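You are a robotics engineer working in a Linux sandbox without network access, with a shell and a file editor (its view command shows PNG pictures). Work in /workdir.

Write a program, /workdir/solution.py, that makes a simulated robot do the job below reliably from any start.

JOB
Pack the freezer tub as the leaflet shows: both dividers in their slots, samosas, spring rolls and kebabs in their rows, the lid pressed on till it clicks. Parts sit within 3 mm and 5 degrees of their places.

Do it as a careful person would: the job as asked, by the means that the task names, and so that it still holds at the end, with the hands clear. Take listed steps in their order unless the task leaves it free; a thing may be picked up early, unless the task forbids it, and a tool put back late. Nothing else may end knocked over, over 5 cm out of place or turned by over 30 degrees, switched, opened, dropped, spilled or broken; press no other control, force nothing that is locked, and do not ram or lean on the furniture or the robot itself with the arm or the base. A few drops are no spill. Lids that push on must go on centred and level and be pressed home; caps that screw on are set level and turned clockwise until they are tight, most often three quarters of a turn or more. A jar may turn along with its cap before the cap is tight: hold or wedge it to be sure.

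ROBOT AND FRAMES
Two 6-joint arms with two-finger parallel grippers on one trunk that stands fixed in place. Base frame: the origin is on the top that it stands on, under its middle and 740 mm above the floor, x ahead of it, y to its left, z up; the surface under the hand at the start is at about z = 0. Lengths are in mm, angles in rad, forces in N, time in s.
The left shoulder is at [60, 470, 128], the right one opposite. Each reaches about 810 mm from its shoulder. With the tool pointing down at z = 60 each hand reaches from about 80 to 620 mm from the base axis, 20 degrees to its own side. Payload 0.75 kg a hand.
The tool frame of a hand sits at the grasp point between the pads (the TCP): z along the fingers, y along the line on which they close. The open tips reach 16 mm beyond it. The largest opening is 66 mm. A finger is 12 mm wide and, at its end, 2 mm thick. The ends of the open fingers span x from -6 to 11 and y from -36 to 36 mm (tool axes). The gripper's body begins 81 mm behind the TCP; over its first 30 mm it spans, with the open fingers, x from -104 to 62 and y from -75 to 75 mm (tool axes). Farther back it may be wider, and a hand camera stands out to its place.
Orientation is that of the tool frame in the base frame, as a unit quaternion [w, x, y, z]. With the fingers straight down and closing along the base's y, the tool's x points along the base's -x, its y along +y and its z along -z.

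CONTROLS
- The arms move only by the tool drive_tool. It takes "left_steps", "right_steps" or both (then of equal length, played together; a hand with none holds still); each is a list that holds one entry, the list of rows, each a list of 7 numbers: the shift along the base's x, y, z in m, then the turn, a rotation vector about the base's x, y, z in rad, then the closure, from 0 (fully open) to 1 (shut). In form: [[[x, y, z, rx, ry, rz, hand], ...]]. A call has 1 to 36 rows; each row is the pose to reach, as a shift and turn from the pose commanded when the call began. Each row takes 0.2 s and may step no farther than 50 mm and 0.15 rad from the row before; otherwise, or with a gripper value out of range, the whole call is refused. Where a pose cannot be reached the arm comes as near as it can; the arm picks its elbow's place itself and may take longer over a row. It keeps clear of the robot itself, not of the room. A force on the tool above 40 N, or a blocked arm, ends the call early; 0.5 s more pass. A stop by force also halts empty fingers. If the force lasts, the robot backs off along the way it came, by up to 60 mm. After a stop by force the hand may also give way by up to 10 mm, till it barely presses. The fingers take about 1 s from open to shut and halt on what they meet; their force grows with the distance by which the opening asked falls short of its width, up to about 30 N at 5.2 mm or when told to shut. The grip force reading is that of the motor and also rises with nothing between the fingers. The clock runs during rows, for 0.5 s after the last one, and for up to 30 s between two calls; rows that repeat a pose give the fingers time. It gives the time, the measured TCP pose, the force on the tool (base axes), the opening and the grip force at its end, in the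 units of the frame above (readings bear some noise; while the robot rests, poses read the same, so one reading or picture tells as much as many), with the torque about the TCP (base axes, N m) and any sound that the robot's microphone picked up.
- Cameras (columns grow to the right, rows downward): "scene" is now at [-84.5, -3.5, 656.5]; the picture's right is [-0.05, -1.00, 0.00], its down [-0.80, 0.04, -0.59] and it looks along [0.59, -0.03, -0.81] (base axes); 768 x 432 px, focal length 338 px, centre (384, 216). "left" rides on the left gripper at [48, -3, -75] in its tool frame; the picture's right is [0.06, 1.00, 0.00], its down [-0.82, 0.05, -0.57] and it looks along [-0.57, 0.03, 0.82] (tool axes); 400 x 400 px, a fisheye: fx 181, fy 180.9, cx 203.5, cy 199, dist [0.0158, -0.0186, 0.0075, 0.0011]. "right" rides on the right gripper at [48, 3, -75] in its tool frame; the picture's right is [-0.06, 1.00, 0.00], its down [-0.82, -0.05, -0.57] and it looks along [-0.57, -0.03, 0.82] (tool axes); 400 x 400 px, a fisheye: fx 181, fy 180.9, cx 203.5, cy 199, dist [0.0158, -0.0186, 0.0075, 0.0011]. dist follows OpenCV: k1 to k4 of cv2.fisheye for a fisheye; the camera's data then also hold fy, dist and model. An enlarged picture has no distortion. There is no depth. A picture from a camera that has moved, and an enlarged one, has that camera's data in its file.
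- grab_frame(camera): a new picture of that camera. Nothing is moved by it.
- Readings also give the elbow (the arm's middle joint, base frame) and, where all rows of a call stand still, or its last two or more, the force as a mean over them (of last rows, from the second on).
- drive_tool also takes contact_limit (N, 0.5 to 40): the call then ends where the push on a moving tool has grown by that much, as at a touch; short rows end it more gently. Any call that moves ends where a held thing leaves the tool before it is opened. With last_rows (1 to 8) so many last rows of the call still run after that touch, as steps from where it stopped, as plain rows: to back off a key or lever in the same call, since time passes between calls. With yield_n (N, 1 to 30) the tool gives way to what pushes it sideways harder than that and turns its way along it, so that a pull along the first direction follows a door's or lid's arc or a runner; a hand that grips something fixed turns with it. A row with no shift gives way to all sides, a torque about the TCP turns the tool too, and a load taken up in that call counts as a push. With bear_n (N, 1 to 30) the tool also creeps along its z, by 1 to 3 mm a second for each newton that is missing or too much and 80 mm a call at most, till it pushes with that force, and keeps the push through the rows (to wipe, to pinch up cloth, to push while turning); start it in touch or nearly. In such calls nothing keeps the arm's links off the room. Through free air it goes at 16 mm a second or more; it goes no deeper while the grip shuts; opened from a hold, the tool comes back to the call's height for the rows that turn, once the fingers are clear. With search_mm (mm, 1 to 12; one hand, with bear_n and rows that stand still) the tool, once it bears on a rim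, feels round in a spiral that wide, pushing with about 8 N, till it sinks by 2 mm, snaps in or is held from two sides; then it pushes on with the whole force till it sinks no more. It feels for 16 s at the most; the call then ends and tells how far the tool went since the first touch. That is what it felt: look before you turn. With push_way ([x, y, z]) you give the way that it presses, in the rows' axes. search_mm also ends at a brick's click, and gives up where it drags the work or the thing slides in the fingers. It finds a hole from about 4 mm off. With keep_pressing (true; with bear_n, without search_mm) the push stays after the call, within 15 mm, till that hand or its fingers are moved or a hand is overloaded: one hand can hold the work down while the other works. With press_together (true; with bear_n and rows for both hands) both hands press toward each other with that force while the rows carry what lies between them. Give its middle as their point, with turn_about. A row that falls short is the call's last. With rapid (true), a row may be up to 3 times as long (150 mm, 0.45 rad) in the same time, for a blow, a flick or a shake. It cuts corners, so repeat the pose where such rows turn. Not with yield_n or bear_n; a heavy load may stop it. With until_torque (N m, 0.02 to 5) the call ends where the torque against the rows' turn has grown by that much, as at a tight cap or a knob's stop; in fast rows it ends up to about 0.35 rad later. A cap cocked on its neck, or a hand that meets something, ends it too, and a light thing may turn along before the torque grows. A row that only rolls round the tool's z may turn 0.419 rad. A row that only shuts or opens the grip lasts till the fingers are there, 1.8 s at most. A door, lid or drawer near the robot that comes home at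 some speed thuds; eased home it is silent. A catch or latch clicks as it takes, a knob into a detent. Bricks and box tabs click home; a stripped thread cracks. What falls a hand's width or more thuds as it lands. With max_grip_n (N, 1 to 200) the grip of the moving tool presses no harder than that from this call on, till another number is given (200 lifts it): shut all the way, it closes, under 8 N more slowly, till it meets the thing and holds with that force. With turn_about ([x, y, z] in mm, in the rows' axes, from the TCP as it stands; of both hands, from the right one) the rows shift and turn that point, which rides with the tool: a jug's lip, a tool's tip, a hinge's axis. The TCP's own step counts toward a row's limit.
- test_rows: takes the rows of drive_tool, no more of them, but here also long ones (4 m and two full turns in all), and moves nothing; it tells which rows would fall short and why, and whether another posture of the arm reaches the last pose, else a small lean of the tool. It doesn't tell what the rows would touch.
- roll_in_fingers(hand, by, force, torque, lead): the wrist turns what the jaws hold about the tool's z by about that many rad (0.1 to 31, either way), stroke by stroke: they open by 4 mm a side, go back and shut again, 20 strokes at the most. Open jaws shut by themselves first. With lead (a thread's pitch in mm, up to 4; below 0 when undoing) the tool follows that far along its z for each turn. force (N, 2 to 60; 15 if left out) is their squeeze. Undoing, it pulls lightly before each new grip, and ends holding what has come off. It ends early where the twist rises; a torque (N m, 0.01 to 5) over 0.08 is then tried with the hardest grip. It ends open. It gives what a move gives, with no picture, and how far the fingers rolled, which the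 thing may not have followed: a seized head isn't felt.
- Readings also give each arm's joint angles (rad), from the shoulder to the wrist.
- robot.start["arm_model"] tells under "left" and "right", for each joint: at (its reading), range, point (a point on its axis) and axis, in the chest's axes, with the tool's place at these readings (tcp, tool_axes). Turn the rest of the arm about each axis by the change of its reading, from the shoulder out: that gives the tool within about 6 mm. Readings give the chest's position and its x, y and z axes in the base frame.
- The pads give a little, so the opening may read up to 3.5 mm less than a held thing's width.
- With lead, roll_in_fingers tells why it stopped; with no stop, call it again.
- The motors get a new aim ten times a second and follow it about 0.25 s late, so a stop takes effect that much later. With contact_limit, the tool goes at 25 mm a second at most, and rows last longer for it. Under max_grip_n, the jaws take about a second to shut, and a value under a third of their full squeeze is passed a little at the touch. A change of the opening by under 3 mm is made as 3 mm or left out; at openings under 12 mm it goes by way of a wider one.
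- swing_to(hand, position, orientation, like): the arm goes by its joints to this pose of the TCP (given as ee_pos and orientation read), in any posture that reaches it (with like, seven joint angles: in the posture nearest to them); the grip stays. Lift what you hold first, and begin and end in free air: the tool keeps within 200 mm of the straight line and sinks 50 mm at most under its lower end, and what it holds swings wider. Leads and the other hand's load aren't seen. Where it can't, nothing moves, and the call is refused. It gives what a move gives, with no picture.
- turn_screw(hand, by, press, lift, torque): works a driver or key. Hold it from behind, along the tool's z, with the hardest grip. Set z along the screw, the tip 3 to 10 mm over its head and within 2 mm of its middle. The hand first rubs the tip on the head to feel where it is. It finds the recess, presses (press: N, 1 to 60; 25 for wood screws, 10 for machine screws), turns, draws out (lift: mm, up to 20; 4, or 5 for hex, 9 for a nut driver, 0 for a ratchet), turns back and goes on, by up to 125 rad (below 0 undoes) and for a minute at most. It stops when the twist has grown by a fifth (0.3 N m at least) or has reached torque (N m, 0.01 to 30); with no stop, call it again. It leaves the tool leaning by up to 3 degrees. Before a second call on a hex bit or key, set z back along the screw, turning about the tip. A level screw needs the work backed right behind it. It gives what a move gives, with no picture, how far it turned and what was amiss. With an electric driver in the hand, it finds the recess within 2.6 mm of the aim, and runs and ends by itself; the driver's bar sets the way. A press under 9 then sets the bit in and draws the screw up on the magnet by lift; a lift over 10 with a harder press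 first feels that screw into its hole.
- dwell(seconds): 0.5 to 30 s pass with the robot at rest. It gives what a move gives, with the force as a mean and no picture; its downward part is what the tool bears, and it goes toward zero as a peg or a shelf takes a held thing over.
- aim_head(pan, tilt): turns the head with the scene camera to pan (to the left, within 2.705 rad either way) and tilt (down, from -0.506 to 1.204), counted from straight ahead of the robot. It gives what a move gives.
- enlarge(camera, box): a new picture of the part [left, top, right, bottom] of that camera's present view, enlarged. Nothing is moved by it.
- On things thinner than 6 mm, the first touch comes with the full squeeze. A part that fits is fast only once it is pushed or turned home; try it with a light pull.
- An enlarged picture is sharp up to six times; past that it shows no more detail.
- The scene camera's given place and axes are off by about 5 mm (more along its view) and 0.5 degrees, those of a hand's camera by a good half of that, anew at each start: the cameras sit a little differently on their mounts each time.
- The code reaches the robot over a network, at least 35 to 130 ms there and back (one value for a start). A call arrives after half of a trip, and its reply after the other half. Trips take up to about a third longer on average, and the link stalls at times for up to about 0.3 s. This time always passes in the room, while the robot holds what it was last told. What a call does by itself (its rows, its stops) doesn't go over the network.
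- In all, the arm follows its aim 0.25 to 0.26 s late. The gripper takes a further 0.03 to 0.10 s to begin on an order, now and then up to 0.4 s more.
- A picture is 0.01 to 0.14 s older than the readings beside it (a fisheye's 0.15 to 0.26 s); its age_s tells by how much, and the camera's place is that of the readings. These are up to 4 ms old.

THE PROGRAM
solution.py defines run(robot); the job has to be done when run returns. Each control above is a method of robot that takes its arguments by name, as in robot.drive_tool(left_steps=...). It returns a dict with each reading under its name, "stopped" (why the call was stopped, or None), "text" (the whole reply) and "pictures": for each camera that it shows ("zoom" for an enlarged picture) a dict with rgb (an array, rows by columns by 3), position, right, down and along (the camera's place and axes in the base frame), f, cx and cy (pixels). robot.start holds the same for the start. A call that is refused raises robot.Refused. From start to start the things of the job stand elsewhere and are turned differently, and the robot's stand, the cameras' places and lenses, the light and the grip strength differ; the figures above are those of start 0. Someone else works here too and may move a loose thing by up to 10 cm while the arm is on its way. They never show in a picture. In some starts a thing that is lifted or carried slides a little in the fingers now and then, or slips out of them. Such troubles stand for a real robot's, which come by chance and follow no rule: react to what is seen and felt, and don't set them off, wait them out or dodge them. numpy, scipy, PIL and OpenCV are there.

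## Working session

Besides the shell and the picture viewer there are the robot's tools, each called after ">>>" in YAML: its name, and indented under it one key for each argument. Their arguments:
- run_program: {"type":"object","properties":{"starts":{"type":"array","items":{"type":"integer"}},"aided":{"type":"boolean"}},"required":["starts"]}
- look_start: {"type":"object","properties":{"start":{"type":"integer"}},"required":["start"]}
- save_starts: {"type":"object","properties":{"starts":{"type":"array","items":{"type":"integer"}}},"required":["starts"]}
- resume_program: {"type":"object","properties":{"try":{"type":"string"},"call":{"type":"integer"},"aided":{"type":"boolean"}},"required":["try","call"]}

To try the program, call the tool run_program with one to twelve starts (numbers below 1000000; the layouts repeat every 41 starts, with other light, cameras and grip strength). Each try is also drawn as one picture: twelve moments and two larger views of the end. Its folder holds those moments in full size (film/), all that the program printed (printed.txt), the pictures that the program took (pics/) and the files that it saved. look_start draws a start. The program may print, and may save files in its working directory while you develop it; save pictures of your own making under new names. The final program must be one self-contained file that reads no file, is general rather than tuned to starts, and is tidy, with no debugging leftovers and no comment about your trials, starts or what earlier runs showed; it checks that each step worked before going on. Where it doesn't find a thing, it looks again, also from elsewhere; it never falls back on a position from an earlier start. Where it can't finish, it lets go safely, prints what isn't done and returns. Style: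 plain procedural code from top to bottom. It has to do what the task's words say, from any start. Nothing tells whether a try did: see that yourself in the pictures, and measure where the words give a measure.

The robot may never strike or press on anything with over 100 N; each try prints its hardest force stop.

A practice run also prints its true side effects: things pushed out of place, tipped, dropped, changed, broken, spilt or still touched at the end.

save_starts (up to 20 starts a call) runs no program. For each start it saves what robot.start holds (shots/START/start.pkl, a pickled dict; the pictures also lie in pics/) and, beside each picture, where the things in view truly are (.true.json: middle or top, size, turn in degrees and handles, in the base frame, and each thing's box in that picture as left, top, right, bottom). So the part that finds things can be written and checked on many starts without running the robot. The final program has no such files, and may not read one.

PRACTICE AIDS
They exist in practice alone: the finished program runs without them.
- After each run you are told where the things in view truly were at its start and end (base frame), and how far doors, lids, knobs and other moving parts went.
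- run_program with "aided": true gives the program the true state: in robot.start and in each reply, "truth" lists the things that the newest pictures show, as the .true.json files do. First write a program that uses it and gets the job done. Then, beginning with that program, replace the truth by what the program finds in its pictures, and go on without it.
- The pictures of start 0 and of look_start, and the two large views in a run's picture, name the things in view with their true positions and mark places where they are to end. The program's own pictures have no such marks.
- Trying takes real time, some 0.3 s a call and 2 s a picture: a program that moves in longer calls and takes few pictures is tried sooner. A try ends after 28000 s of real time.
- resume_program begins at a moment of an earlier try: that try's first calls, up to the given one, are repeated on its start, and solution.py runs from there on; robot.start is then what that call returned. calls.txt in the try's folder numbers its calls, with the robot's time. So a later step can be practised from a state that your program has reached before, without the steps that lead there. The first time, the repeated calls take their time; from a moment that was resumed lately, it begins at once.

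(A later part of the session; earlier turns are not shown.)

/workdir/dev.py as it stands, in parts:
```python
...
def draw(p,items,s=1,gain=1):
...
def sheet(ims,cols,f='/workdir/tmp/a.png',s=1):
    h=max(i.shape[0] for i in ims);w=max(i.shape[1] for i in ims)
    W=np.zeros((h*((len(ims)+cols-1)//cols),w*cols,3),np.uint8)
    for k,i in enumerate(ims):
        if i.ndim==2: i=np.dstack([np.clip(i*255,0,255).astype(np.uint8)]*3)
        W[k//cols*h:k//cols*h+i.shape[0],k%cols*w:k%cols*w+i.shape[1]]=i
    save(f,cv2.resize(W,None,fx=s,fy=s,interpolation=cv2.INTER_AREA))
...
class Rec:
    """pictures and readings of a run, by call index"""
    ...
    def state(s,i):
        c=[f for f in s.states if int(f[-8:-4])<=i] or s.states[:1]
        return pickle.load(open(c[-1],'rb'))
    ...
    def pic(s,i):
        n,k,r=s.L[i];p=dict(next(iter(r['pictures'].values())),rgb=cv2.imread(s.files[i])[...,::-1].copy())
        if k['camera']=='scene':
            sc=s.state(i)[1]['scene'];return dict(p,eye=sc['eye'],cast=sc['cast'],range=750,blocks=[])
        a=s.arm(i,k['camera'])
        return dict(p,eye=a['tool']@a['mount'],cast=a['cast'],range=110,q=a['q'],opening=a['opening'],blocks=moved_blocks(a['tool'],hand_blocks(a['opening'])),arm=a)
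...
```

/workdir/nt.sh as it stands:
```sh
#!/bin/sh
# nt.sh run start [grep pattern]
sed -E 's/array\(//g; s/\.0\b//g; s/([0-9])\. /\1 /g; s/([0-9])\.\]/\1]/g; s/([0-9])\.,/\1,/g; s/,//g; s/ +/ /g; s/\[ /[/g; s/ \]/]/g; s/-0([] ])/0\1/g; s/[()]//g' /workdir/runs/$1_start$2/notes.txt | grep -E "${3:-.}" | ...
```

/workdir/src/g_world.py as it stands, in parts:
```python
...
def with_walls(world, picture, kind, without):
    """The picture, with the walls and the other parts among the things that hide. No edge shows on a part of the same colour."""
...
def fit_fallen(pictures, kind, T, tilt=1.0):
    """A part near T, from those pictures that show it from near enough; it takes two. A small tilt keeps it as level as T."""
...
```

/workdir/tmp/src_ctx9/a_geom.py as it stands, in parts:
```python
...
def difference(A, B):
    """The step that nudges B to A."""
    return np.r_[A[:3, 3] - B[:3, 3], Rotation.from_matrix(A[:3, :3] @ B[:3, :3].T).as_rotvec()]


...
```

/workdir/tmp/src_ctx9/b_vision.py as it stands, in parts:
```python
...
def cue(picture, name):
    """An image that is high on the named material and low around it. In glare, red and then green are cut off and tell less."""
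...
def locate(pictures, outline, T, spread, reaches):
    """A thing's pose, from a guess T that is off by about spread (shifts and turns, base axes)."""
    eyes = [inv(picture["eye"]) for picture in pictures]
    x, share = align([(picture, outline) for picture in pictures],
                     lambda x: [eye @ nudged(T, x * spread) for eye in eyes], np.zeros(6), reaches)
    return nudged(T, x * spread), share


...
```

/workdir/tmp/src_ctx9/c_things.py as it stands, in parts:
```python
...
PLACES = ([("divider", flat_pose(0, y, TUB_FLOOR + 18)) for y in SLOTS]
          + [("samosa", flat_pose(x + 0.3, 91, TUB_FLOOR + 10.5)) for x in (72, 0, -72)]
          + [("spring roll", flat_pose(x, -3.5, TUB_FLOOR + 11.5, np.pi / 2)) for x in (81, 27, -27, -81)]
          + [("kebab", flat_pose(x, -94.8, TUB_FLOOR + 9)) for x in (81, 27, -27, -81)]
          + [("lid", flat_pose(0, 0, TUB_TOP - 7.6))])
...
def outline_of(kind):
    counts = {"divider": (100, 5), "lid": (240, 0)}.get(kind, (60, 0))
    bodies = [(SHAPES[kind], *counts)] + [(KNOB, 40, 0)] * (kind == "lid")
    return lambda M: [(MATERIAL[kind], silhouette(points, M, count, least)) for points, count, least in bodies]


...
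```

>>> run_program:
  starts: [370,371,296,423,335,218,264,172,336,378]
  aided: true

```text
start 370: the program ran to its end; ended at 1208 s after 698 calls; force stops 0; side effects: none; picture: runs/044_start370/film.png
truly, at the start (base frame, mm): freezer tub middle [402.0, -8.0, 33.0], turned -90.0 degrees; teal divider middle [245.0, -8.0, 38.0], turned -90.0 degrees; teal divider middle [205.0, -8.0, 38.0], turned -90.0 degrees; samosa middle [136.0, 288.0, 11.0], turned 169.0 degrees; samosa middle [517.0, 362.0, 23.0], turned -157.0 degrees; samosa middle [513.0, 268.0, 23.0], turned 149.0 degrees; spring roll middle [435.0, 380.0, 24.0], turned -87.0 degrees; spring roll middle [365.0, 380.0, 24.0], turned -94.0 degrees; spring roll middle [279.0, 332.0, 24.0], turned -106.0 degrees; spring roll middle [165.0, 164.0, 20.0], turned 136.0 degrees; kebab middle [482.0, 170.0, 21.0], turned 137.0 degrees; kebab middle [385.0, 187.0, 21.0], turned -20.0 degrees; kebab middle [140.0, 75.0, 9.0], turned 149.0 degrees; kebab middle [282.0, 206.0, 21.0], turned -99.0 degrees; clear lid middle [340.0, -339.0, 27.0], turned 14.0 degrees; yellow napkin middle [386.0, -594.0, 18.0], its own corners [[355.0, -617.0, 1.0], [272.0, -558.0, 13.0], [461.0, -622.0, 18.0], [483.0, -660.0, 1.0]], 20% lying open
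truly, at the end (base frame, mm): freezer tub middle [403.0, -7.0, 33.0], turned -90.0 degrees; teal divider middle [403.0, 42.0, 34.0], turned 0.0 degrees; teal divider middle [403.0, -63.0, 34.0], turned 180.0 degrees; samosa middle [339.0, 84.0, 27.0], turned -90.0 degrees; samosa middle [469.0, 76.0, 27.0], turned 150.0 degrees; samosa middle [399.0, 77.0, 27.0], turned 150.0 degrees; spring roll middle [484.0, -11.0, 28.0], turned -90.0 degrees; spring roll middle [376.0, -10.0, 28.0], turned -90.0 degrees; spring roll middle [429.0, -11.0, 28.0], turned -90.0 degrees; spring roll middle [323.0, -10.0, 28.0], turned -90.0 degrees; kebab middle [428.0, -101.0, 25.0], turned 106.0 degrees; kebab middle [376.0, -101.0, 25.0], turned -110.0 degrees; kebab middle [482.0, -101.0, 25.0], turned 149.0 degrees; kebab middle [322.0, -101.0, 25.0], turned -27.0 degrees; clear lid middle [403.0, -7.0, 61.0], turned 90.0 degrees; yellow napkin middle [386.0, -594.0, 18.0], its own corners [[355.0, -617.0, 1.0], [272.0, -558.0, 13.0], [461.0, -622.0, 18.0], [483.0, -660.0, 1.0]], 20% lying open
tries 11221111511121 worst (2.6, 2) (0.0, 13)
The tub is packed and closed.
calls 699 pics 242 cpu 119

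start 371: the program ran to its end; ended at 1050 s after 627 calls; force stops 0; side effects: none; picture: runs/044_start371/film.png
truly, at the start (base frame, mm): freezer tub middle [402.0, -8.0, 33.0], turned -90.0 degrees; teal divider middle [245.0, -8.0, 38.0], turned -90.0 degrees; teal divider middle [205.0, -8.0, 38.0], turned -90.0 degrees; samosa middle [253.0, 276.0, 23.0], turned -82.0 degrees; samosa middle [366.0, 291.0, 23.0], turned 27.0 degrees; samosa middle [468.0, 317.0, 23.0], turned 77.0 degrees; spring roll middle [516.0, 419.0, 24.0], turned -102.0 degrees; spring roll middle [552.0, 287.0, 12.0], turned 107.0 degrees; spring roll middle [271.0, 386.0, 24.0], turned -88.0 degrees; spring roll middle [132.0, 306.0, 12.0], turned 61.0 degrees; kebab middle [465.0, 187.0, 21.0], turned -90.0 degrees; kebab middle [396.0, 173.0, 21.0], turned -112.0 degrees; kebab middle [116.0, 177.0, 9.0], turned 69.0 degrees; kebab middle [140.0, 22.0, 9.0], turned -119.0 degrees; clear lid middle [309.0, -293.0, 27.0], turned 180.0 degrees; yellow napkin middle [386.0, -594.0, 18.0], its own corners [[355.0, -617.0, 1.0], [272.0, -558.0, 13.0], [461.0, -622.0, 18.0], [483.0, -660.0, 1.0]], 20% lying open
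truly, at the end (base frame, mm): freezer tub middle [402.0, -7.0, 33.0], turned -90.0 degrees; teal divider middle [402.0, -63.0, 34.0], turned -180.0 degrees; teal divider middle [402.0, 41.0, 34.0], turned 0.0 degrees; samosa middle [409.0, 84.0, 27.0], turned -90.0 degrees; samosa middle [468.0, 90.0, 27.0], turned 30.0 degrees; samosa middle [326.0, 91.0, 27.0], turned 30.0 degrees; spring roll middle [482.0, -11.0, 28.0], turned 90.0 degrees; spring roll middle [430.0, -11.0, 28.0], turned 91.0 degrees; spring roll middle [374.0, -12.0, 28.0], turned -90.0 degrees; spring roll middle [321.0, -11.0, 28.0], turned 90.0 degrees; kebab middle [375.0, -102.0, 25.0], turned -180.0 degrees; kebab middle [322.0, -103.0, 25.0], turned -36.0 degrees; kebab middle [429.0, -102.0, 25.0], turned 69.0 degrees; kebab middle [483.0, -101.0, 25.0], turned -118.0 degrees; clear lid middle [402.0, -7.0, 61.0], turned -90.0 degrees; yellow napkin middle [386.0, -594.0, 18.0], its own corners [[355.0, -617.0, 1.0], [272.0, -558.0, 13.0], [461.0, -622.0, 18.0], [483.0, -660.0, 1.0]], 20% lying open
tries 11211111311131 worst (2.5, 2) (1.0, 6)
The tub is packed and closed.
calls 628 pics 178 cpu 67

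start 296: the program ran to its end; ended at 1290 s after 716 calls; force stops 0; side effects: none; picture: runs/044_start296/film.png
truly, at the start (base frame, mm): freezer tub middle [402.0, -108.0, 33.0], turned -90.0 degrees; teal divider middle [245.0, -108.0, 38.0], turned -90.0 degrees; teal divider middle [205.0, -108.0, 38.0], turned -90.0 degrees; samosa middle [147.0, 339.0, 11.0], turned 10.0 degrees; samosa middle [369.0, 168.0, 23.0], turned -122.0 degrees; samosa middle [504.0, 174.0, 23.0], turned 28.0 degrees; spring roll middle [455.0, 264.0, 24.0], turned -6.0 degrees; spring roll middle [365.0, 280.0, 24.0], turned -94.0 degrees; spring roll middle [295.0, 280.0, 24.0], turned -88.0 degrees; spring roll middle [231.0, 154.0, 24.0], turned -18.0 degrees; kebab middle [465.0, 87.0, 21.0], turned -90.0 degrees; kebab middle [365.0, 69.0, 21.0], turned 128.0 degrees; kebab middle [270.0, 75.0, 21.0], turned -156.0 degrees; kebab middle [150.0, 115.0, 9.0], turned 65.0 degrees; clear lid middle [308.0, -435.0, 27.0], turned 109.0 degrees; yellow napkin middle [386.0, -694.0, 18.0], its own corners [[355.0, -717.0, 1.0], [272.0, -658.0, 13.0], [461.0, -722.0, 18.0], [483.0, -760.0, 1.0]], 20% lying open
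truly, at the end (base frame, mm): freezer tub middle [402.0, -107.0, 33.0], turned -90.0 degrees; teal divider middle [403.0, -163.0, 34.0], turned 180.0 degrees; teal divider middle [402.0, -59.0, 34.0], turned 180.0 degrees; samosa middle [327.0, -24.0, 27.0], turned 150.0 degrees; samosa middle [411.0, -16.0, 27.0], turned -91.0 degrees; samosa middle [482.0, -16.0, 27.0], turned -90.0 degrees; spring roll middle [375.0, -110.0, 28.0], turned -90.0 degrees; spring roll middle [429.0, -109.0, 28.0], turned 91.0 degrees; spring roll middle [320.0, -110.0, 28.0], turned -90.0 degrees; spring roll middle [482.0, -112.0, 28.0], turned -90.0 degrees; kebab middle [321.0, -202.0, 25.0], turned -135.0 degrees; kebab middle [376.0, -203.0, 25.0], turned 143.0 degrees; kebab middle [483.0, -202.0, 25.0], turned 172.0 degrees; kebab middle [429.0, -202.0, 25.0], turned 66.0 degrees; clear lid middle [402.0, -107.0, 61.0], turned -90.0 degrees; yellow napkin middle [386.0, -694.0, 18.0], its own corners [[355.0, -717.0, 1.0], [272.0, -658.0, 13.0], [461.0, -722.0, 18.0], [483.0, -760.0, 1.0]], 20% lying open
tries 11321121131121 worst (1.8, 5) (1.0, 6)
The tub is packed and closed.
calls 717 pics 203 cpu 103

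start 423: the program ran to its end; ended at 1318 s after 744 calls; force stops 0; side effects: none; picture: runs/044_start423/film.png
truly, at the start (base frame, mm): freezer tub middle [402.0, -58.0, 33.0], turned -90.0 degrees; teal divider middle [245.0, -58.0, 38.0], turned -90.0 degrees; teal divider middle [205.0, -58.0, 38.0], turned -90.0 degrees; samosa middle [131.0, 80.0, 11.0], turned -33.0 degrees; samosa middle [353.0, 223.0, 23.0], turned -102.0 degrees; samosa middle [453.0, 226.0, 23.0], turned -86.0 degrees; spring roll middle [370.0, 362.0, 24.0], turned 140.0 degrees; spring roll middle [540.0, 296.0, 19.0], turned 149.0 degrees; spring roll middle [234.0, 112.0, 24.0], turned 116.0 degrees; spring roll middle [198.0, 313.0, 24.0], turned 156.0 degrees; kebab middle [492.0, 157.0, 21.0], turned -96.0 degrees; kebab middle [425.0, 120.0, 21.0], turned 108.0 degrees; kebab middle [116.0, 286.0, 9.0], turned -158.0 degrees; kebab middle [173.0, 236.0, 18.0], turned 96.0 degrees; clear lid middle [350.0, -350.0, 27.0], turned 0.0 degrees; yellow napkin middle [386.0, -644.0, 18.0], its own corners [[355.0, -667.0, 1.0], [272.0, -608.0, 13.0], [461.0, -672.0, 18.0], [483.0, -710.0, 1.0]], 20% lying open
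truly, at the end (base frame, mm): freezer tub middle [402.0, -57.0, 33.0], turned -90.0 degrees; teal divider middle [402.0, -8.0, 34.0], turned 180.0 degrees; teal divider middle [402.0, -114.0, 34.0], turned 180.0 degrees; samosa middle [328.0, 41.0, 27.0], turned 30.0 degrees; samosa middle [483.0, 34.0, 27.0], turned -91.0 degrees; samosa middle [411.0, 34.0, 27.0], turned -90.0 degrees; spring roll middle [428.0, -62.0, 28.0], turned 90.0 degrees; spring roll middle [323.0, -62.0, 28.0], turned 89.0 degrees; spring roll middle [483.0, -62.0, 28.0], turned 90.0 degrees; spring roll middle [376.0, -61.0, 28.0], turned -90.0 degrees; kebab middle [430.0, -153.0, 25.0], turned 37.0 degrees; kebab middle [375.0, -153.0, 25.0], turned 106.0 degrees; kebab middle [322.0, -152.0, 25.0], turned -83.0 degrees; kebab middle [483.0, -152.0, 25.0], turned -168.0 degrees; clear lid middle [402.0, -57.0, 61.0], turned 90.0 degrees; yellow napkin middle [386.0, -644.0, 18.0], its own corners [[355.0, -667.0, 1.0], [272.0, -608.0, 13.0], [461.0, -672.0, 18.0], [483.0, -710.0, 1.0]], 20% lying open
tries 11211121332221 worst (2.5, 8) (1.0, 8)
The tub is packed and closed.
calls 745 pics 208 cpu 76

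start 335: the program ran to its end; ended at 1029 s after 581 calls; force stops 0; side effects: none; picture: runs/044_start335/film.png
truly, at the start (base frame, mm): freezer tub middle [402.0, -58.0, 33.0], turned -90.0 degrees; teal divider middle [245.0, -58.0, 38.0], turned -90.0 degrees; teal divider middle [205.0, -58.0, 38.0], turned -90.0 degrees; samosa middle [293.0, 340.0, 23.0], turned -99.0 degrees; samosa middle [353.0, 223.0, 23.0], turned -102.0 degrees; samosa middle [453.0, 226.0, 23.0], turned -86.0 degrees; spring roll middle [450.0, 344.0, 24.0], turned -37.0 degrees; spring roll middle [541.0, 318.0, 19.0], turned -55.0 degrees; spring roll middle [130.0, 139.0, 12.0], turned -36.0 degrees; spring roll middle [204.0, 377.0, 24.0], turned -47.0 degrees; kebab middle [482.0, 135.0, 21.0], turned 4.0 degrees; kebab middle [409.0, 129.0, 21.0], turned -143.0 degrees; kebab middle [232.0, 163.0, 21.0], turned -113.0 degrees; kebab middle [120.0, 58.0, 9.0], turned -86.0 degrees; clear lid middle [316.0, -403.0, 27.0], turned -169.0 degrees; yellow napkin middle [386.0, -644.0, 18.0], its own corners [[355.0, -667.0, 1.0], [272.0, -608.0, 13.0], [461.0, -672.0, 18.0], [483.0, -710.0, 1.0]], 20% lying open
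truly, at the end (base frame, mm): freezer tub middle [402.0, -58.0, 33.0], turned -90.0 degrees; teal divider middle [402.0, -113.0, 34.0], turned 180.0 degrees; teal divider middle [403.0, -8.0, 34.0], turned 180.0 degrees; samosa middle [327.0, 27.0, 27.0], turned 150.0 degrees; samosa middle [398.0, 26.0, 27.0], turned 151.0 degrees; samosa middle [471.0, 39.0, 27.0], turned 28.0 degrees; spring roll middle [428.0, -60.0, 28.0], turned -90.0 degrees; spring roll middle [374.0, -59.0, 29.0], turned -90.0 degrees; spring roll middle [483.0, -60.0, 28.0], turned -90.0 degrees; spring roll middle [320.0, -61.0, 28.0], turned 90.0 degrees; kebab middle [376.0, -152.0, 25.0], turned 140.0 degrees; kebab middle [320.0, -152.0, 25.0], turned -67.0 degrees; kebab middle [428.0, -153.0, 25.0], turned -98.0 degrees; kebab middle [482.0, -152.0, 25.0], turned -101.0 degrees; clear lid middle [402.0, -58.0, 61.0], turned -90.0 degrees; yellow napkin middle [386.0, -644.0, 18.0], its own corners [[355.0, -667.0, 1.0], [272.0, -608.0, 13.0], [461.0, -672.0, 18.0], [483.0, -710.0, 1.0]], 20% lying open
tries 11221111111221 worst (2.7, 7) (2.0, 2)
The tub is packed and closed.
calls 582 pics 171 cpu 67

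start 218: the program ran to its end; ended at 1247 s after 725 calls; force stops 0; side effects: none; picture: runs/044_start218/film.png
truly, at the start (base frame, mm): freezer tub middle [402.0, -58.0, 33.0], turned -90.0 degrees; teal divider middle [245.0, -58.0, 38.0], turned -90.0 degrees; teal divider middle [205.0, -58.0, 38.0], turned -90.0 degrees; samosa middle [131.0, 80.0, 11.0], turned -33.0 degrees; samosa middle [353.0, 223.0, 23.0], turned -102.0 degrees; samosa middle [453.0, 226.0, 23.0], turned -86.0 degrees; spring roll middle [370.0, 362.0, 24.0], turned 140.0 degrees; spring roll middle [540.0, 296.0, 19.0], turned 149.0 degrees; spring roll middle [234.0, 112.0, 24.0], turned 116.0 degrees; spring roll middle [198.0, 313.0, 24.0], turned 156.0 degrees; kebab middle [492.0, 157.0, 21.0], turned -96.0 degrees; kebab middle [425.0, 120.0, 21.0], turned 108.0 degrees; kebab middle [116.0, 286.0, 9.0], turned -158.0 degrees; kebab middle [173.0, 236.0, 18.0], turned 96.0 degrees; clear lid middle [350.0, -350.0, 27.0], turned 0.0 degrees; yellow napkin middle [386.0, -644.0, 18.0], its own corners [[355.0, -667.0, 1.0], [272.0, -608.0, 13.0], [461.0, -672.0, 18.0], [483.0, -710.0, 1.0]], 20% lying open
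truly, at the end (base frame, mm): freezer tub middle [402.0, -57.0, 33.0], turned -90.0 degrees; teal divider middle [402.0, -7.0, 34.0], turned -180.0 degrees; teal divider middle [403.0, -112.0, 34.0], turned -180.0 degrees; samosa middle [410.0, 34.0, 27.0], turned -90.0 degrees; samosa middle [482.0, 35.0, 27.0], turned -90.0 degrees; samosa middle [339.0, 33.0, 27.0], turned -90.0 degrees; spring roll middle [429.0, -61.0, 28.0], turned 90.0 degrees; spring roll middle [321.0, -61.0, 28.0], turned 91.0 degrees; spring roll middle [484.0, -59.0, 28.0], turned 90.0 degrees; spring roll middle [376.0, -61.0, 28.0], turned -90.0 degrees; kebab middle [483.0, -151.0, 25.0], turned -22.0 degrees; kebab middle [322.0, -151.0, 25.0], turned -177.0 degrees; kebab middle [377.0, -152.0, 25.0], turned -22.0 degrees; kebab middle [430.0, -152.0, 25.0], turned -95.0 degrees; clear lid middle [402.0, -57.0, 61.0], turned 90.0 degrees; yellow napkin middle [386.0, -644.0, 18.0], its own corners [[355.0, -667.0, 1.0], [272.0, -608.0, 13.0], [461.0, -672.0, 18.0], [483.0, -710.0, 1.0]], 20% lying open
tries 11212221222221 worst (2.0, 11) (1.0, 8)
The tub is packed and closed.
calls 726 pics 209 cpu 80

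start 264: the program ran to its end; ended at 1103 s after 626 calls; force stops 0; side effects: none; picture: runs/044_start264/film.png
truly, at the start (base frame, mm): freezer tub middle [402.0, -8.0, 33.0], turned -90.0 degrees; teal divider middle [245.0, -8.0, 38.0], turned -90.0 degrees; teal divider middle [205.0, -8.0, 38.0], turned -90.0 degrees; samosa middle [149.0, 328.0, 11.0], turned -159.0 degrees; samosa middle [353.0, 273.0, 23.0], turned -102.0 degrees; samosa middle [545.0, 277.0, 13.0], turned -46.0 degrees; spring roll middle [517.0, 393.0, 24.0], turned 94.0 degrees; spring roll middle [382.0, 394.0, 24.0], turned 112.0 degrees; spring roll middle [240.0, 441.0, 21.0], turned 104.0 degrees; spring roll middle [212.0, 237.0, 24.0], turned 42.0 degrees; kebab middle [465.0, 187.0, 21.0], turned -90.0 degrees; kebab middle [385.0, 187.0, 21.0], turned -20.0 degrees; kebab middle [128.0, 36.0, 9.0], turned 45.0 degrees; kebab middle [128.0, 145.0, 9.0], turned -136.0 degrees; clear lid middle [350.0, -300.0, 27.0], turned 0.0 degrees; yellow napkin middle [386.0, -594.0, 18.0], its own corners [[355.0, -617.0, 1.0], [272.0, -558.0, 13.0], [461.0, -622.0, 18.0], [483.0, -660.0, 1.0]], 20% lying open
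truly, at the end (base frame, mm): freezer tub middle [402.0, -7.0, 33.0], turned -90.0 degrees; teal divider middle [402.0, -64.0, 34.0], turned 180.0 degrees; teal divider middle [402.0, 41.0, 34.0], turned 0.0 degrees; samosa middle [398.0, 77.0, 27.0], turned 150.0 degrees; samosa middle [472.0, 75.0, 27.0], turned 150.0 degrees; samosa middle [327.0, 78.0, 27.0], turned 151.0 degrees; spring roll middle [483.0, -10.0, 28.0], turned -90.0 degrees; spring roll middle [429.0, -10.0, 28.0], turned 90.0 degrees; spring roll middle [322.0, -11.0, 28.0], turned 90.0 degrees; spring roll middle [375.0, -9.0, 28.0], turned 90.0 degrees; kebab middle [375.0, -101.0, 25.0], turned 165.0 degrees; kebab middle [321.0, -102.0, 25.0], turned 55.0 degrees; kebab middle [482.0, -102.0, 25.0], turned 45.0 degrees; kebab middle [429.0, -102.0, 25.0], turned -135.0 degrees; clear lid middle [402.0, -7.0, 61.0], turned 90.0 degrees; yellow napkin middle [386.0, -594.0, 18.0], its own corners [[355.0, -617.0, 1.0], [272.0, -558.0, 13.0], [461.0, -622.0, 18.0], [483.0, -660.0, 1.0]], 20% lying open
tries 11312111211121 worst (2.7, 2) (1.0, 4)
The tub is packed and closed.
calls 627 pics 177 cpu 62

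start 172: the program ran to its end; ended at 1460 s after 912 calls; force stops 0; side effects: none; picture: runs/044_start172/film.png
truly, at the start (base frame, mm): freezer tub middle [401.0, -109.0, 33.0], turned -91.0 degrees; teal divider middle [244.0, -107.0, 38.0], turned -91.0 degrees; teal divider middle [204.0, -106.0, 38.0], turned -91.0 degrees; samosa middle [233.0, 200.0, 23.0], turned -120.0 degrees; samosa middle [383.0, 185.0, 23.0], turned 98.0 degrees; samosa middle [565.0, 222.0, 10.0], turned -136.0 degrees; spring roll middle [516.0, 298.0, 24.0], turned 31.0 degrees; spring roll middle [395.0, 276.0, 24.0], turned -25.0 degrees; spring roll middle [176.0, 305.0, 22.0], turned -153.0 degrees; spring roll middle [113.0, 57.0, 12.0], turned -135.0 degrees; kebab middle [466.0, 86.0, 21.0], turned -91.0 degrees; kebab middle [386.0, 87.0, 21.0], turned -21.0 degrees; kebab middle [195.0, 92.0, 21.0], turned -8.0 degrees; kebab middle [155.0, 208.0, 9.0], turned 65.0 degrees; clear lid middle [346.0, -400.0, 27.0], turned -1.0 degrees; yellow napkin middle [386.0, -694.0, 18.0], its own corners [[355.0, -717.0, 1.0], [272.0, -658.0, 13.0], [461.0, -722.0, 18.0], [483.0, -760.0, 1.0]], 20% lying open
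truly, at the end (base frame, mm): freezer tub middle [397.0, -110.0, 33.0], turned -90.0 degrees; teal divider middle [397.0, -31.0, 23.0], turned -179.0 degrees; teal divider middle [396.0, -60.0, 34.0], turned -180.0 degrees; samosa middle [233.0, 200.0, 23.0], turned -120.0 degrees; samosa middle [383.0, 184.0, 23.0], turned 98.0 degrees; samosa middle [565.0, 222.0, 10.0], turned -136.0 degrees; spring roll middle [516.0, 298.0, 24.0], turned 31.0 degrees; spring roll middle [395.0, 276.0, 24.0], turned -25.0 degrees; spring roll middle [174.0, 305.0, 21.0], turned -151.0 degrees; spring roll middle [113.0, 57.0, 12.0], turned -135.0 degrees; kebab middle [466.0, 86.0, 21.0], turned -91.0 degrees; kebab middle [386.0, 87.0, 21.0], turned -21.0 degrees; kebab middle [195.0, 92.0, 21.0], turned -8.0 degrees; kebab middle [155.0, 208.0, 9.0], turned 65.0 degrees; clear lid middle [346.0, -400.0, 27.0], turned -1.0 degrees; yellow napkin middle [386.0, -694.0, 18.0], its own corners [[355.0, -717.0, 1.0], [272.0, -658.0, 13.0], [461.0, -722.0, 18.0], [483.0, -760.0, 1.0]], 20% lying open
tries 180000000000000 worst (398.2, 5) (89.0, 13)
Not done: divider, divider, samosa, samosa, samosa, spring roll, spring roll, spring roll, spring roll, kebab, kebab, kebab, kebab, lid
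calls 913 pics 316 cpu 106

start 336: the program ran to its end; ended at 1175 s after 665 calls; force stops 0; side effects: none; picture: runs/044_start336/film.png
truly, at the start (base frame, mm): freezer tub middle [401.0, -109.0, 33.0], turned -91.0 degrees; teal divider middle [244.0, -107.0, 38.0], turned -91.0 degrees; teal divider middle [204.0, -106.0, 38.0], turned -91.0 degrees; samosa middle [233.0, 200.0, 23.0], turned -120.0 degrees; samosa middle [383.0, 185.0, 23.0], turned 98.0 degrees; samosa middle [565.0, 222.0, 10.0], turned -136.0 degrees; spring roll middle [516.0, 298.0, 24.0], turned 31.0 degrees; spring roll middle [395.0, 276.0, 24.0], turned -25.0 degrees; spring roll middle [176.0, 305.0, 22.0], turned -153.0 degrees; spring roll middle [113.0, 57.0, 12.0], turned -135.0 degrees; kebab middle [466.0, 86.0, 21.0], turned -91.0 degrees; kebab middle [386.0, 87.0, 21.0], turned -21.0 degrees; kebab middle [195.0, 92.0, 21.0], turned -8.0 degrees; kebab middle [155.0, 208.0, 9.0], turned 65.0 degrees; clear lid middle [346.0, -400.0, 27.0], turned -1.0 degrees; yellow napkin middle [386.0, -694.0, 18.0], its own corners [[355.0, -717.0, 1.0], [272.0, -658.0, 13.0], [461.0, -722.0, 18.0], [483.0, -760.0, 1.0]], 20% lying open
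truly, at the end (base frame, mm): freezer tub middle [402.0, -108.0, 33.0], turned -90.0 degrees; teal divider middle [402.0, -164.0, 34.0], turned 180.0 degrees; teal divider middle [403.0, -59.0, 34.0], turned 180.0 degrees; samosa middle [472.0, -25.0, 27.0], turned 151.0 degrees; samosa middle [327.0, -10.0, 27.0], turned 29.0 degrees; samosa middle [411.0, -17.0, 26.0], turned 89.0 degrees; spring roll middle [428.0, -110.0, 28.0], turned -90.0 degrees; spring roll middle [375.0, -110.0, 28.0], turned -90.0 degrees; spring roll middle [322.0, -112.0, 28.0], turned -90.0 degrees; spring roll middle [483.0, -112.0, 28.0], turned 89.0 degrees; kebab middle [320.0, -202.0, 25.0], turned 44.0 degrees; kebab middle [428.0, -203.0, 25.0], turned 9.0 degrees; kebab middle [482.0, -203.0, 25.0], turned -24.0 degrees; kebab middle [375.0, -204.0, 25.0], turned -24.0 degrees; clear lid middle [402.0, -108.0, 61.0], turned 90.0 degrees; yellow napkin middle [386.0, -694.0, 18.0], its own corners [[355.0, -717.0, 1.0], [272.0, -658.0, 13.0], [461.0, -722.0, 18.0], [483.0, -760.0, 1.0]], 20% lying open
tries 11221111211321 worst (1.9, 2) (1.0, 5)
The tub is packed and closed.
calls 666 pics 185 cpu 56

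start 378: the program ran to its end; ended at 1068 s after 606 calls; force stops 0; side effects: none; picture: runs/044_start378/film.png
truly, at the start (base frame, mm): freezer tub middle [402.0, -108.0, 33.0], turned -90.0 degrees; teal divider middle [245.0, -108.0, 38.0], turned -90.0 degrees; teal divider middle [205.0, -108.0, 38.0], turned -90.0 degrees; samosa middle [147.0, 339.0, 11.0], turned 10.0 degrees; samosa middle [369.0, 168.0, 23.0], turned -122.0 degrees; samosa middle [504.0, 174.0, 23.0], turned 28.0 degrees; spring roll middle [455.0, 264.0, 24.0], turned -6.0 degrees; spring roll middle [365.0, 280.0, 24.0], turned -94.0 degrees; spring roll middle [295.0, 280.0, 24.0], turned -88.0 degrees; spring roll middle [231.0, 154.0, 24.0], turned -18.0 degrees; kebab middle [465.0, 87.0, 21.0], turned -90.0 degrees; kebab middle [365.0, 69.0, 21.0], turned 128.0 degrees; kebab middle [270.0, 75.0, 21.0], turned -156.0 degrees; kebab middle [150.0, 115.0, 9.0], turned 65.0 degrees; clear lid middle [308.0, -435.0, 27.0], turned 109.0 degrees; yellow napkin middle [386.0, -694.0, 18.0], its own corners [[355.0, -717.0, 1.0], [272.0, -658.0, 13.0], [461.0, -722.0, 18.0], [483.0, -760.0, 1.0]], 20% lying open
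truly, at the end (base frame, mm): freezer tub middle [404.0, -106.0, 33.0], turned -90.0 degrees; teal divider middle [404.0, -162.0, 34.0], turned 180.0 degrees; teal divider middle [404.0, -57.0, 34.0], turned 180.0 degrees; samosa middle [328.0, -22.0, 27.0], turned 150.0 degrees; samosa middle [412.0, -15.0, 27.0], turned -88.0 degrees; samosa middle [473.0, -7.0, 27.0], turned 28.0 degrees; spring roll middle [431.0, -110.0, 28.0], turned -90.0 degrees; spring roll middle [323.0, -110.0, 28.0], turned -90.0 degrees; spring roll middle [377.0, -108.0, 28.0], turned -89.0 degrees; spring roll middle [484.0, -111.0, 28.0], turned -91.0 degrees; kebab middle [324.0, -200.0, 25.0], turned -135.0 degrees; kebab middle [378.0, -201.0, 25.0], turned 143.0 degrees; kebab middle [483.0, -200.0, 25.0], turned 144.0 degrees; kebab middle [431.0, -201.0, 25.0], turned 65.0 degrees; clear lid middle [404.0, -106.0, 61.0], turned -90.0 degrees; yellow napkin middle [386.0, -694.0, 18.0], its own corners [[355.0, -717.0, 1.0], [272.0, -658.0, 13.0], [461.0, -722.0, 18.0], [483.0, -760.0, 1.0]], 20% lying open
tries 11211121211121 worst (2.2, 9) (2.0, 3)
The tub is packed and closed.
calls 607 pics 174 cpu 66
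```

```bash
cd /workdir && ./nt.sh 044 172 . 150 | head -120
```

```text
 41 left calibrated 0.84 tub moved [0 0] [-0.4 0.4 0.2 2.4 -0.9 2.4]
 72 right calibrated 0.79 tub moved [0 0] [1.1 0 0 -1 -0.5 -1]
 75 MOVE 0 divider right from [210.8 -104.3 38] cost 0 drop 0 lean [0 0.2] w 3
 78 seen 1 [-0.5 -1 -0.7 0 -0.4 -0.1]
 82 again 0.96 [-0.9 -2.8 4 -0.1 0 0.1]
 86 approach [-0.4 0.4 -1.1 0 0.2 0.1]
 87 gripped 2 of 3 20.6
 90 held 0.99 [0 -0.5 0 0.3 -0.8 0.2] 2
 90 tub 0.98 [0.8 0.7 0.2 0 0 0.1]
 95 hover [0 -0.1 -0.4 0 -0.3 0.1] [0.1 50 65 0 1] [401 -109 -91]
 98 tub 0.96 [0.2 0.3 0.1 0 0 0]
 98 ends [0.3 -0.3] [30.8 29.3] [-0.9 50 53 0 1] [401 -109 -91]
 100 tub 0.94 [0.3 0 -0.1 0 0 0.1]
 100 ends [0 -0.2] [26.4 24.7] [1.1 49 49 0 1] [400 -109 -91]
 101 down [0.6 0.8 1.2 -0.1 0 0] [-5.5 -6.8 2] [0.1 49 22 0 0] [401 -109 -91]
 119 inspect 0.85 [495.8 -397 21] [88.1 46.3] []
 122 MOVE 0 divider right from [252.8 -104.4 38] cost 0 drop 0 lean [0 0.4] w 3
 125 seen 1 [-0.9 -1.1 -1.8 0.1 -0.7 0]
 128 again 0.98 [-1.1 -0.6 2.8 0 0.7 0.1]
 131 approach [0.2 0.7 0.1 0.1 0 0.1]
 132 gripped 2 of 3 20.5
 135 held 1 [0 -0.4 0 0 -1.1 0.1] 2
 135 tub 0.98 [0.8 0.5 0.1 0 0 0.2]
 142 hover [-0.5 0.6 -1.7 0 -0.1 -0.2] [0.1 49 66 1 1] [401 -109 -91]
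 145 tub 0.96 [0.6 0.1 0 0 0 0.1]
 145 ends [1.6 0.7] [32.6 35.1] [0.1 50 58 0 0] [401 -109 -91]
 147 tub 0.98 [0.7 0.5 -0.3 0.1 0 -0.1]
 147 ends [3.1 2.1] [32.4 35.5] [0.1 52 58 0 0] [401 -109 -91]
 150 held 0.97 [0 0.1 0 0 0.2 0.1] 2
 150 tub 0.97 [0.7 0.9 0.1 0 0.1 0.2]
 155 hover [-0.1 -0.1 -0.2 -0.2 0 0.2] [0.1 50 65 1 1] [401 -109 -91]
 158 tub 0.96 [0.6 0.3 0.1 0 0 0.1]
 158 ends [0.3 2.9] [32.1 35.1] [0.1 51 58 1 0] [401 -109 -91]
 160 tub 0.96 [0.9 0.5 0 0 0 0.1]
 160 ends [2.7 3.2] [31.4 35.8] [0.1 52 58 1 1] [401 -109 -91]
 163 held 1 [0 -0.4 0 0.2 0 -0.1] 2
 163 tub 0.97 [0.4 0 0.1 0 0 0]
 166 hover [-0.3 0.2 0.4 0.2 0.1 0] [0.1 49 65 0 1] [401 -109 -91]
 169 tub 0.96 [0.3 0.1 0.4 0 0 0]
 169 ends [1 1.4] [31.6 35.3] [-0.9 51 58 0 0] [401 -109 -91]
 171 tub 0.94 [0.7 0.6 0.1 0 0 0]
 171 ends [2.4 2.5] [31 36.1] [0.1 52 58 0 1] [401 -109 -91]
 174 held 1 [0 0 0 0.1 0.2 0] 2
 174 tub 0.99 [0.4 0.7 0.4 0 0.1 0]
 177 hover [0.1 0.5 0.1 0.1 0 -0.2] [-0.9 49 66 1 1] [401 -109 -91]
 180 tub 0.94 [0.6 -0.4 0.2 0 0 0]
 180 ends [2.2 2.1] [32.9 33.7] [0.1 52 58 0 1] [400 -110 -91]
 182 tub 0.94 [0.8 -0.2 -0.2 0 0 0.1]
 182 ends [4.3 2.9] [30 33.3] [0.1 53 56 0 0] [401 -110 -91]
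 185 held 1 [0 0 0 0.1 -0.3 0] 2
 185 tub 0.97 [0.5 -0.1 0.3 -0.1 0 0.2]
 190 hover [0.3 -0.2 0.4 0.1 0 -0.3] [-0.9 50 65 1 1] [401 -110 -91]
 193 tub 0.94 [0.4 -1.9 0.1 -0.1 0 0.1]
 193 ends [2.6 3.1] [32.9 34.6] [0.1 53 58 1 1] [400 -112 -91]
 195 tub 0.96 [0.2 -1.9 0.2 -0.1 0 0.2]
 195 ends [4.1 3.5] [29.4 33.1] [0.1 54 56 0 1] [400 -112 -91]
 217 inspect 0.84 [408 -29.2 19.6] [1.3 83.9] [[401 -33 23] -180 90]
 220 MOVE 0 divider right from [408 -29.2 19.6] cost 1.78 drop None lean [90 6.1] w 36
 223 seen 1 [1 0.3 2.2 -0.5 2.7 0]
 229 again 1 [0 0.2 0.2 0 -1 0.3]
 230 blocked 19 [1.3 4.2 -24.8]
 248 inspect 0.84 [406.5 -29.7 22.5] [-0.1 87.5] [[401 -34 23] -180 90]
 251 MOVE 0 divider right from [406.4 -29.7 22.5] cost 1.82 drop None lean [90 2.8] w 36
 255 seen 1 [0.6 -0.6 -1.3 -0.2 2.9 0.4]
 279 inspect 0.89 [405.3 -29.3 22.3] [0.6 85.8] [[401 -33 23] -180 90]
 282 MOVE 0 divider right from [405.3 -29.3 22.3] cost 3.84 drop None lean [90 4.3] w 36
 285 seen 0.9 [1.8 0.6 -1.1 -0.1 2 -0.3]
 291 again 1 [0 -0.4 1.1 0 -0.2 0.2]
 292 blocked 19 [-1.9 2.8 -24.8]
 310 inspect 0.88 [403.3 -29.7 22.9] [-0.2 85.4] [[401 -33 23] -179 90]
 313 MOVE 0 divider right from [403.2 -29.7 22.9] cost 4.83 drop None lean [90 4.9] w 36
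 316 seen 0.99 [3.8 0.4 0.9 0 2.8 -0.1]
 319 again 1 [0 0.1 -0.8 0 0.5 0.3]
 321 blocked 13 [-0.5 4 -20.9]
 339 inspect 0.86 [407.2 -29.9 22.2] [0.3 84.6] [[401 -34 23] -179 90]
 342 MOVE 0 divider right from [407.2 -29.9 22.2] cost 5.99 drop None lean [90 14] w 36
 345 seen 1 [0 -0.3 0.8 -0.1 1.3 0]
 351 again 1 [0 -0.1 0.3 0 1.1 0.4]
 352 blocked 19 [1.5 5 -24.5]
 370 inspect 0.86 [406.9 -30.6 25] [-0.7 80] [[401 -35 23] -179 90]
 373 MOVE 0 divider right from [407 -30.6 25] cost 7.05 drop None lean [90 13.8] w 36
 376 seen 1 [1 0.6 -1.5 0.1 5.3 0.1]
 399 inspect 0.84 [407 -30.9 23] [0 86.4] [[401 -35 23] -179 90]
 402 MOVE 0 divider right from [407 -30.9 23] cost 8.03 drop None lean [90 3.9] w 36
 406 seen 1 [0.2 -0.2 -2.7 -0.4 1.8 0.2]
 430 inspect 0.86 [407.1 -30.4 22.4] [0.3 81.5] [[401 -34 23] -179 90]
 433 MOVE 0 divider right from [407.1 -30.4 22.4] cost 9.15 drop None lean [90 8.6] w 36
 437 seen 0.99 [0 1.1 -5.8 -0.4 2.2 0.3]
 461 inspect 0.85 [406.1 -27.4 22.3] [0.5 89.5] [[400 -31 23] -179 90]
 464 MOVE 0 divider right from [406.2 -27.4 22.3] cost 10.32 drop None lean [90 13.1] w 36
 468 seen 0.97 [0.6 0 -0.6 0.4 2.3 0.6]
 472 again 0.98 [3.4 -0.4 1 -0.3 0.5 -0.4]
 475 blocked 7 [-0.9 -6.1 -12.3]
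 494 inspect 0.9 [405.9 -27.8 22.1] [0.7 82.9] [[400 -32 23] -179 90]
 497 MOVE 0 divider right from [405.9 -27.8 22.1] cost 11.63 drop None lean [90 7.2] w 36
 500 seen 1 [0 0.3 1.2 -0.1 3.1 -0.1]
 506 again 1 [0 -0.9 -0.8 0 -0.2 0.3]
 507 blocked 19 [1.9 3.5 -24.3]
 525 inspect 0.89 [405.4 -29.1 22.7] [0.6 83.9] [[400 -33 23] -179 90]
 528 MOVE 0 divider right from [405.4 -29.1 22.7] cost 12.69 drop None lean [90 12.4] w 36
 532 seen 0.95 [-0.1 0.7 -3.6 -0.4 2.4 0.5]
 538 again 1 [0 1.6 2.7 0.2 -0.6 0]
 539 blocked 19 [4 3 -23.9]
 559 inspect 0.86 [404.8 -24.4 22.6] [1 86.9] [[399 -28 23] -179 90]
 562 MOVE 0 divider right from [404.8 -24.4 22.6] cost 13.94 drop None lean [90 3.2] w 36
 566 seen 1 [0 -0.1 -1.2 -0.1 2.7 0.5]
 590 inspect 0.83 [404.8 -24 21.1] [1.9 84.9] [[399 -27 23] -179 90]
 593 MOVE 0 divider right from [404.8 -24 21.1] cost 15.21 drop None lean [90 5.1] w 36
 596 seen 0.94 [0 0.2 1.2 0 -0.8 0]
 602 again 1 [0 -0.6 0.3 -0.1 1.4 0]
 603 blocked 19 [1.6 4.2 -24.8]
 621 inspect 0.83 [404.1 -24.9 24.9] [0.8 88] [[399 -29 23] -179 90 [399 -58 34] -179 0]
 624 MOVE 0 divider right from [404.1 -25 24.9] cost 16.16 drop None lean [90 25.5] w 36
 628 seen 1 [0.2 0.4 -4.7 -0.3 1.9 0.5]
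 634 again 0.99 [0.1 -1.6 2.3 -0.1 0.9 -0.1]
 635 blocked 19 [-0.5 -4.5 -23.3]
 654 inspect 0.88 [403.7 -26.1 22.6] [1.5 83.6] [[398 -30 23] -179 90]
 657 MOVE 0 divider right from [403.7 -26.1 22.6] cost 17.31 drop None lean [90 14.3] w 36
 660 seen 1 [0 0.4 0.9 0 2.3 -0.1]
 666 again 1 [0.2 -0.9 0.6 0.2 0.1 0.3]
```

```bash
cd /workdir && cat > t75.py <<'E'
exec(open('dev.py').read())
def note(*a): pass
def inspect_pictures(R,i):
    idx=sorted(k for k in R.files if k<=i)
    out=[];k=len(idx)-1
    scene=R.pic(idx[k]);k-=1
    while R.L[idx[k]][1]['camera']=='scene': k-=1
    hands=[]
    while R.L[idx[k]][0]=='grab_frame' and R.L[idx[k]][1]['camera']!='scene' and R.pic(idx[k])['opening']>60 and len(hands)<4: hands.insert(0,dict(R.pic(idx[k]),range=300));k-=1
    return [scene]+hands
if __name__=='__main__':
    R=Rec('runs/044_start172');arms,world=R.state(119)
    part=min([p for p in world['parts'] if p['kind']=='divider'],key=lambda p:p['T'][0,3]);part['T']=world['tub']@PLACES[0][1]
    P=inspect_pictures(R,119);print(len(P),[p['cast'] for p in P])
    Q=[with_walls(world,p,'divider',part) for p in P if cue(p,'teal').any()]
    f=fit_fallen(Q,'divider',part['T']);print(f['share'],difference(f['T'],part['T'])*[1,1,1,57,57,57])
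    for q in Q: print(locate([q],outline_of('divider'),f['T'],np.ones(6)*1e-4,(2,))[1])
    ims=[]
    for q in Q:
        im=draw(q,[(outline_of('divider'),f['T'])]);ims.append(cv2.resize(im,None,fx=400/max(im.shape),fy=400/max(im.shape)))
    for q in Q: im=cue(q,'teal');ims.append(cv2.resize(im,None,fx=400/max(im.shape),fy=400/max(im.shape)))
    sheet(ims,len(Q))
E
python t75.py
```

```text
5 [array([0.26, 0.35], dtype=float32), array([0.24, 0.38], dtype=float32), array([0.24, 0.38], dtype=float32), array([0.24, 0.38], dtype=float32), array([0.24, 0.38], dtype=float32)]
0.72 [-5.05 -0.6   1.33 -2.   -1.65 -0.25]
0.9893617021276596
0.9014084507042254
0.3673469387755102
0.64
0.9607843137254902
```

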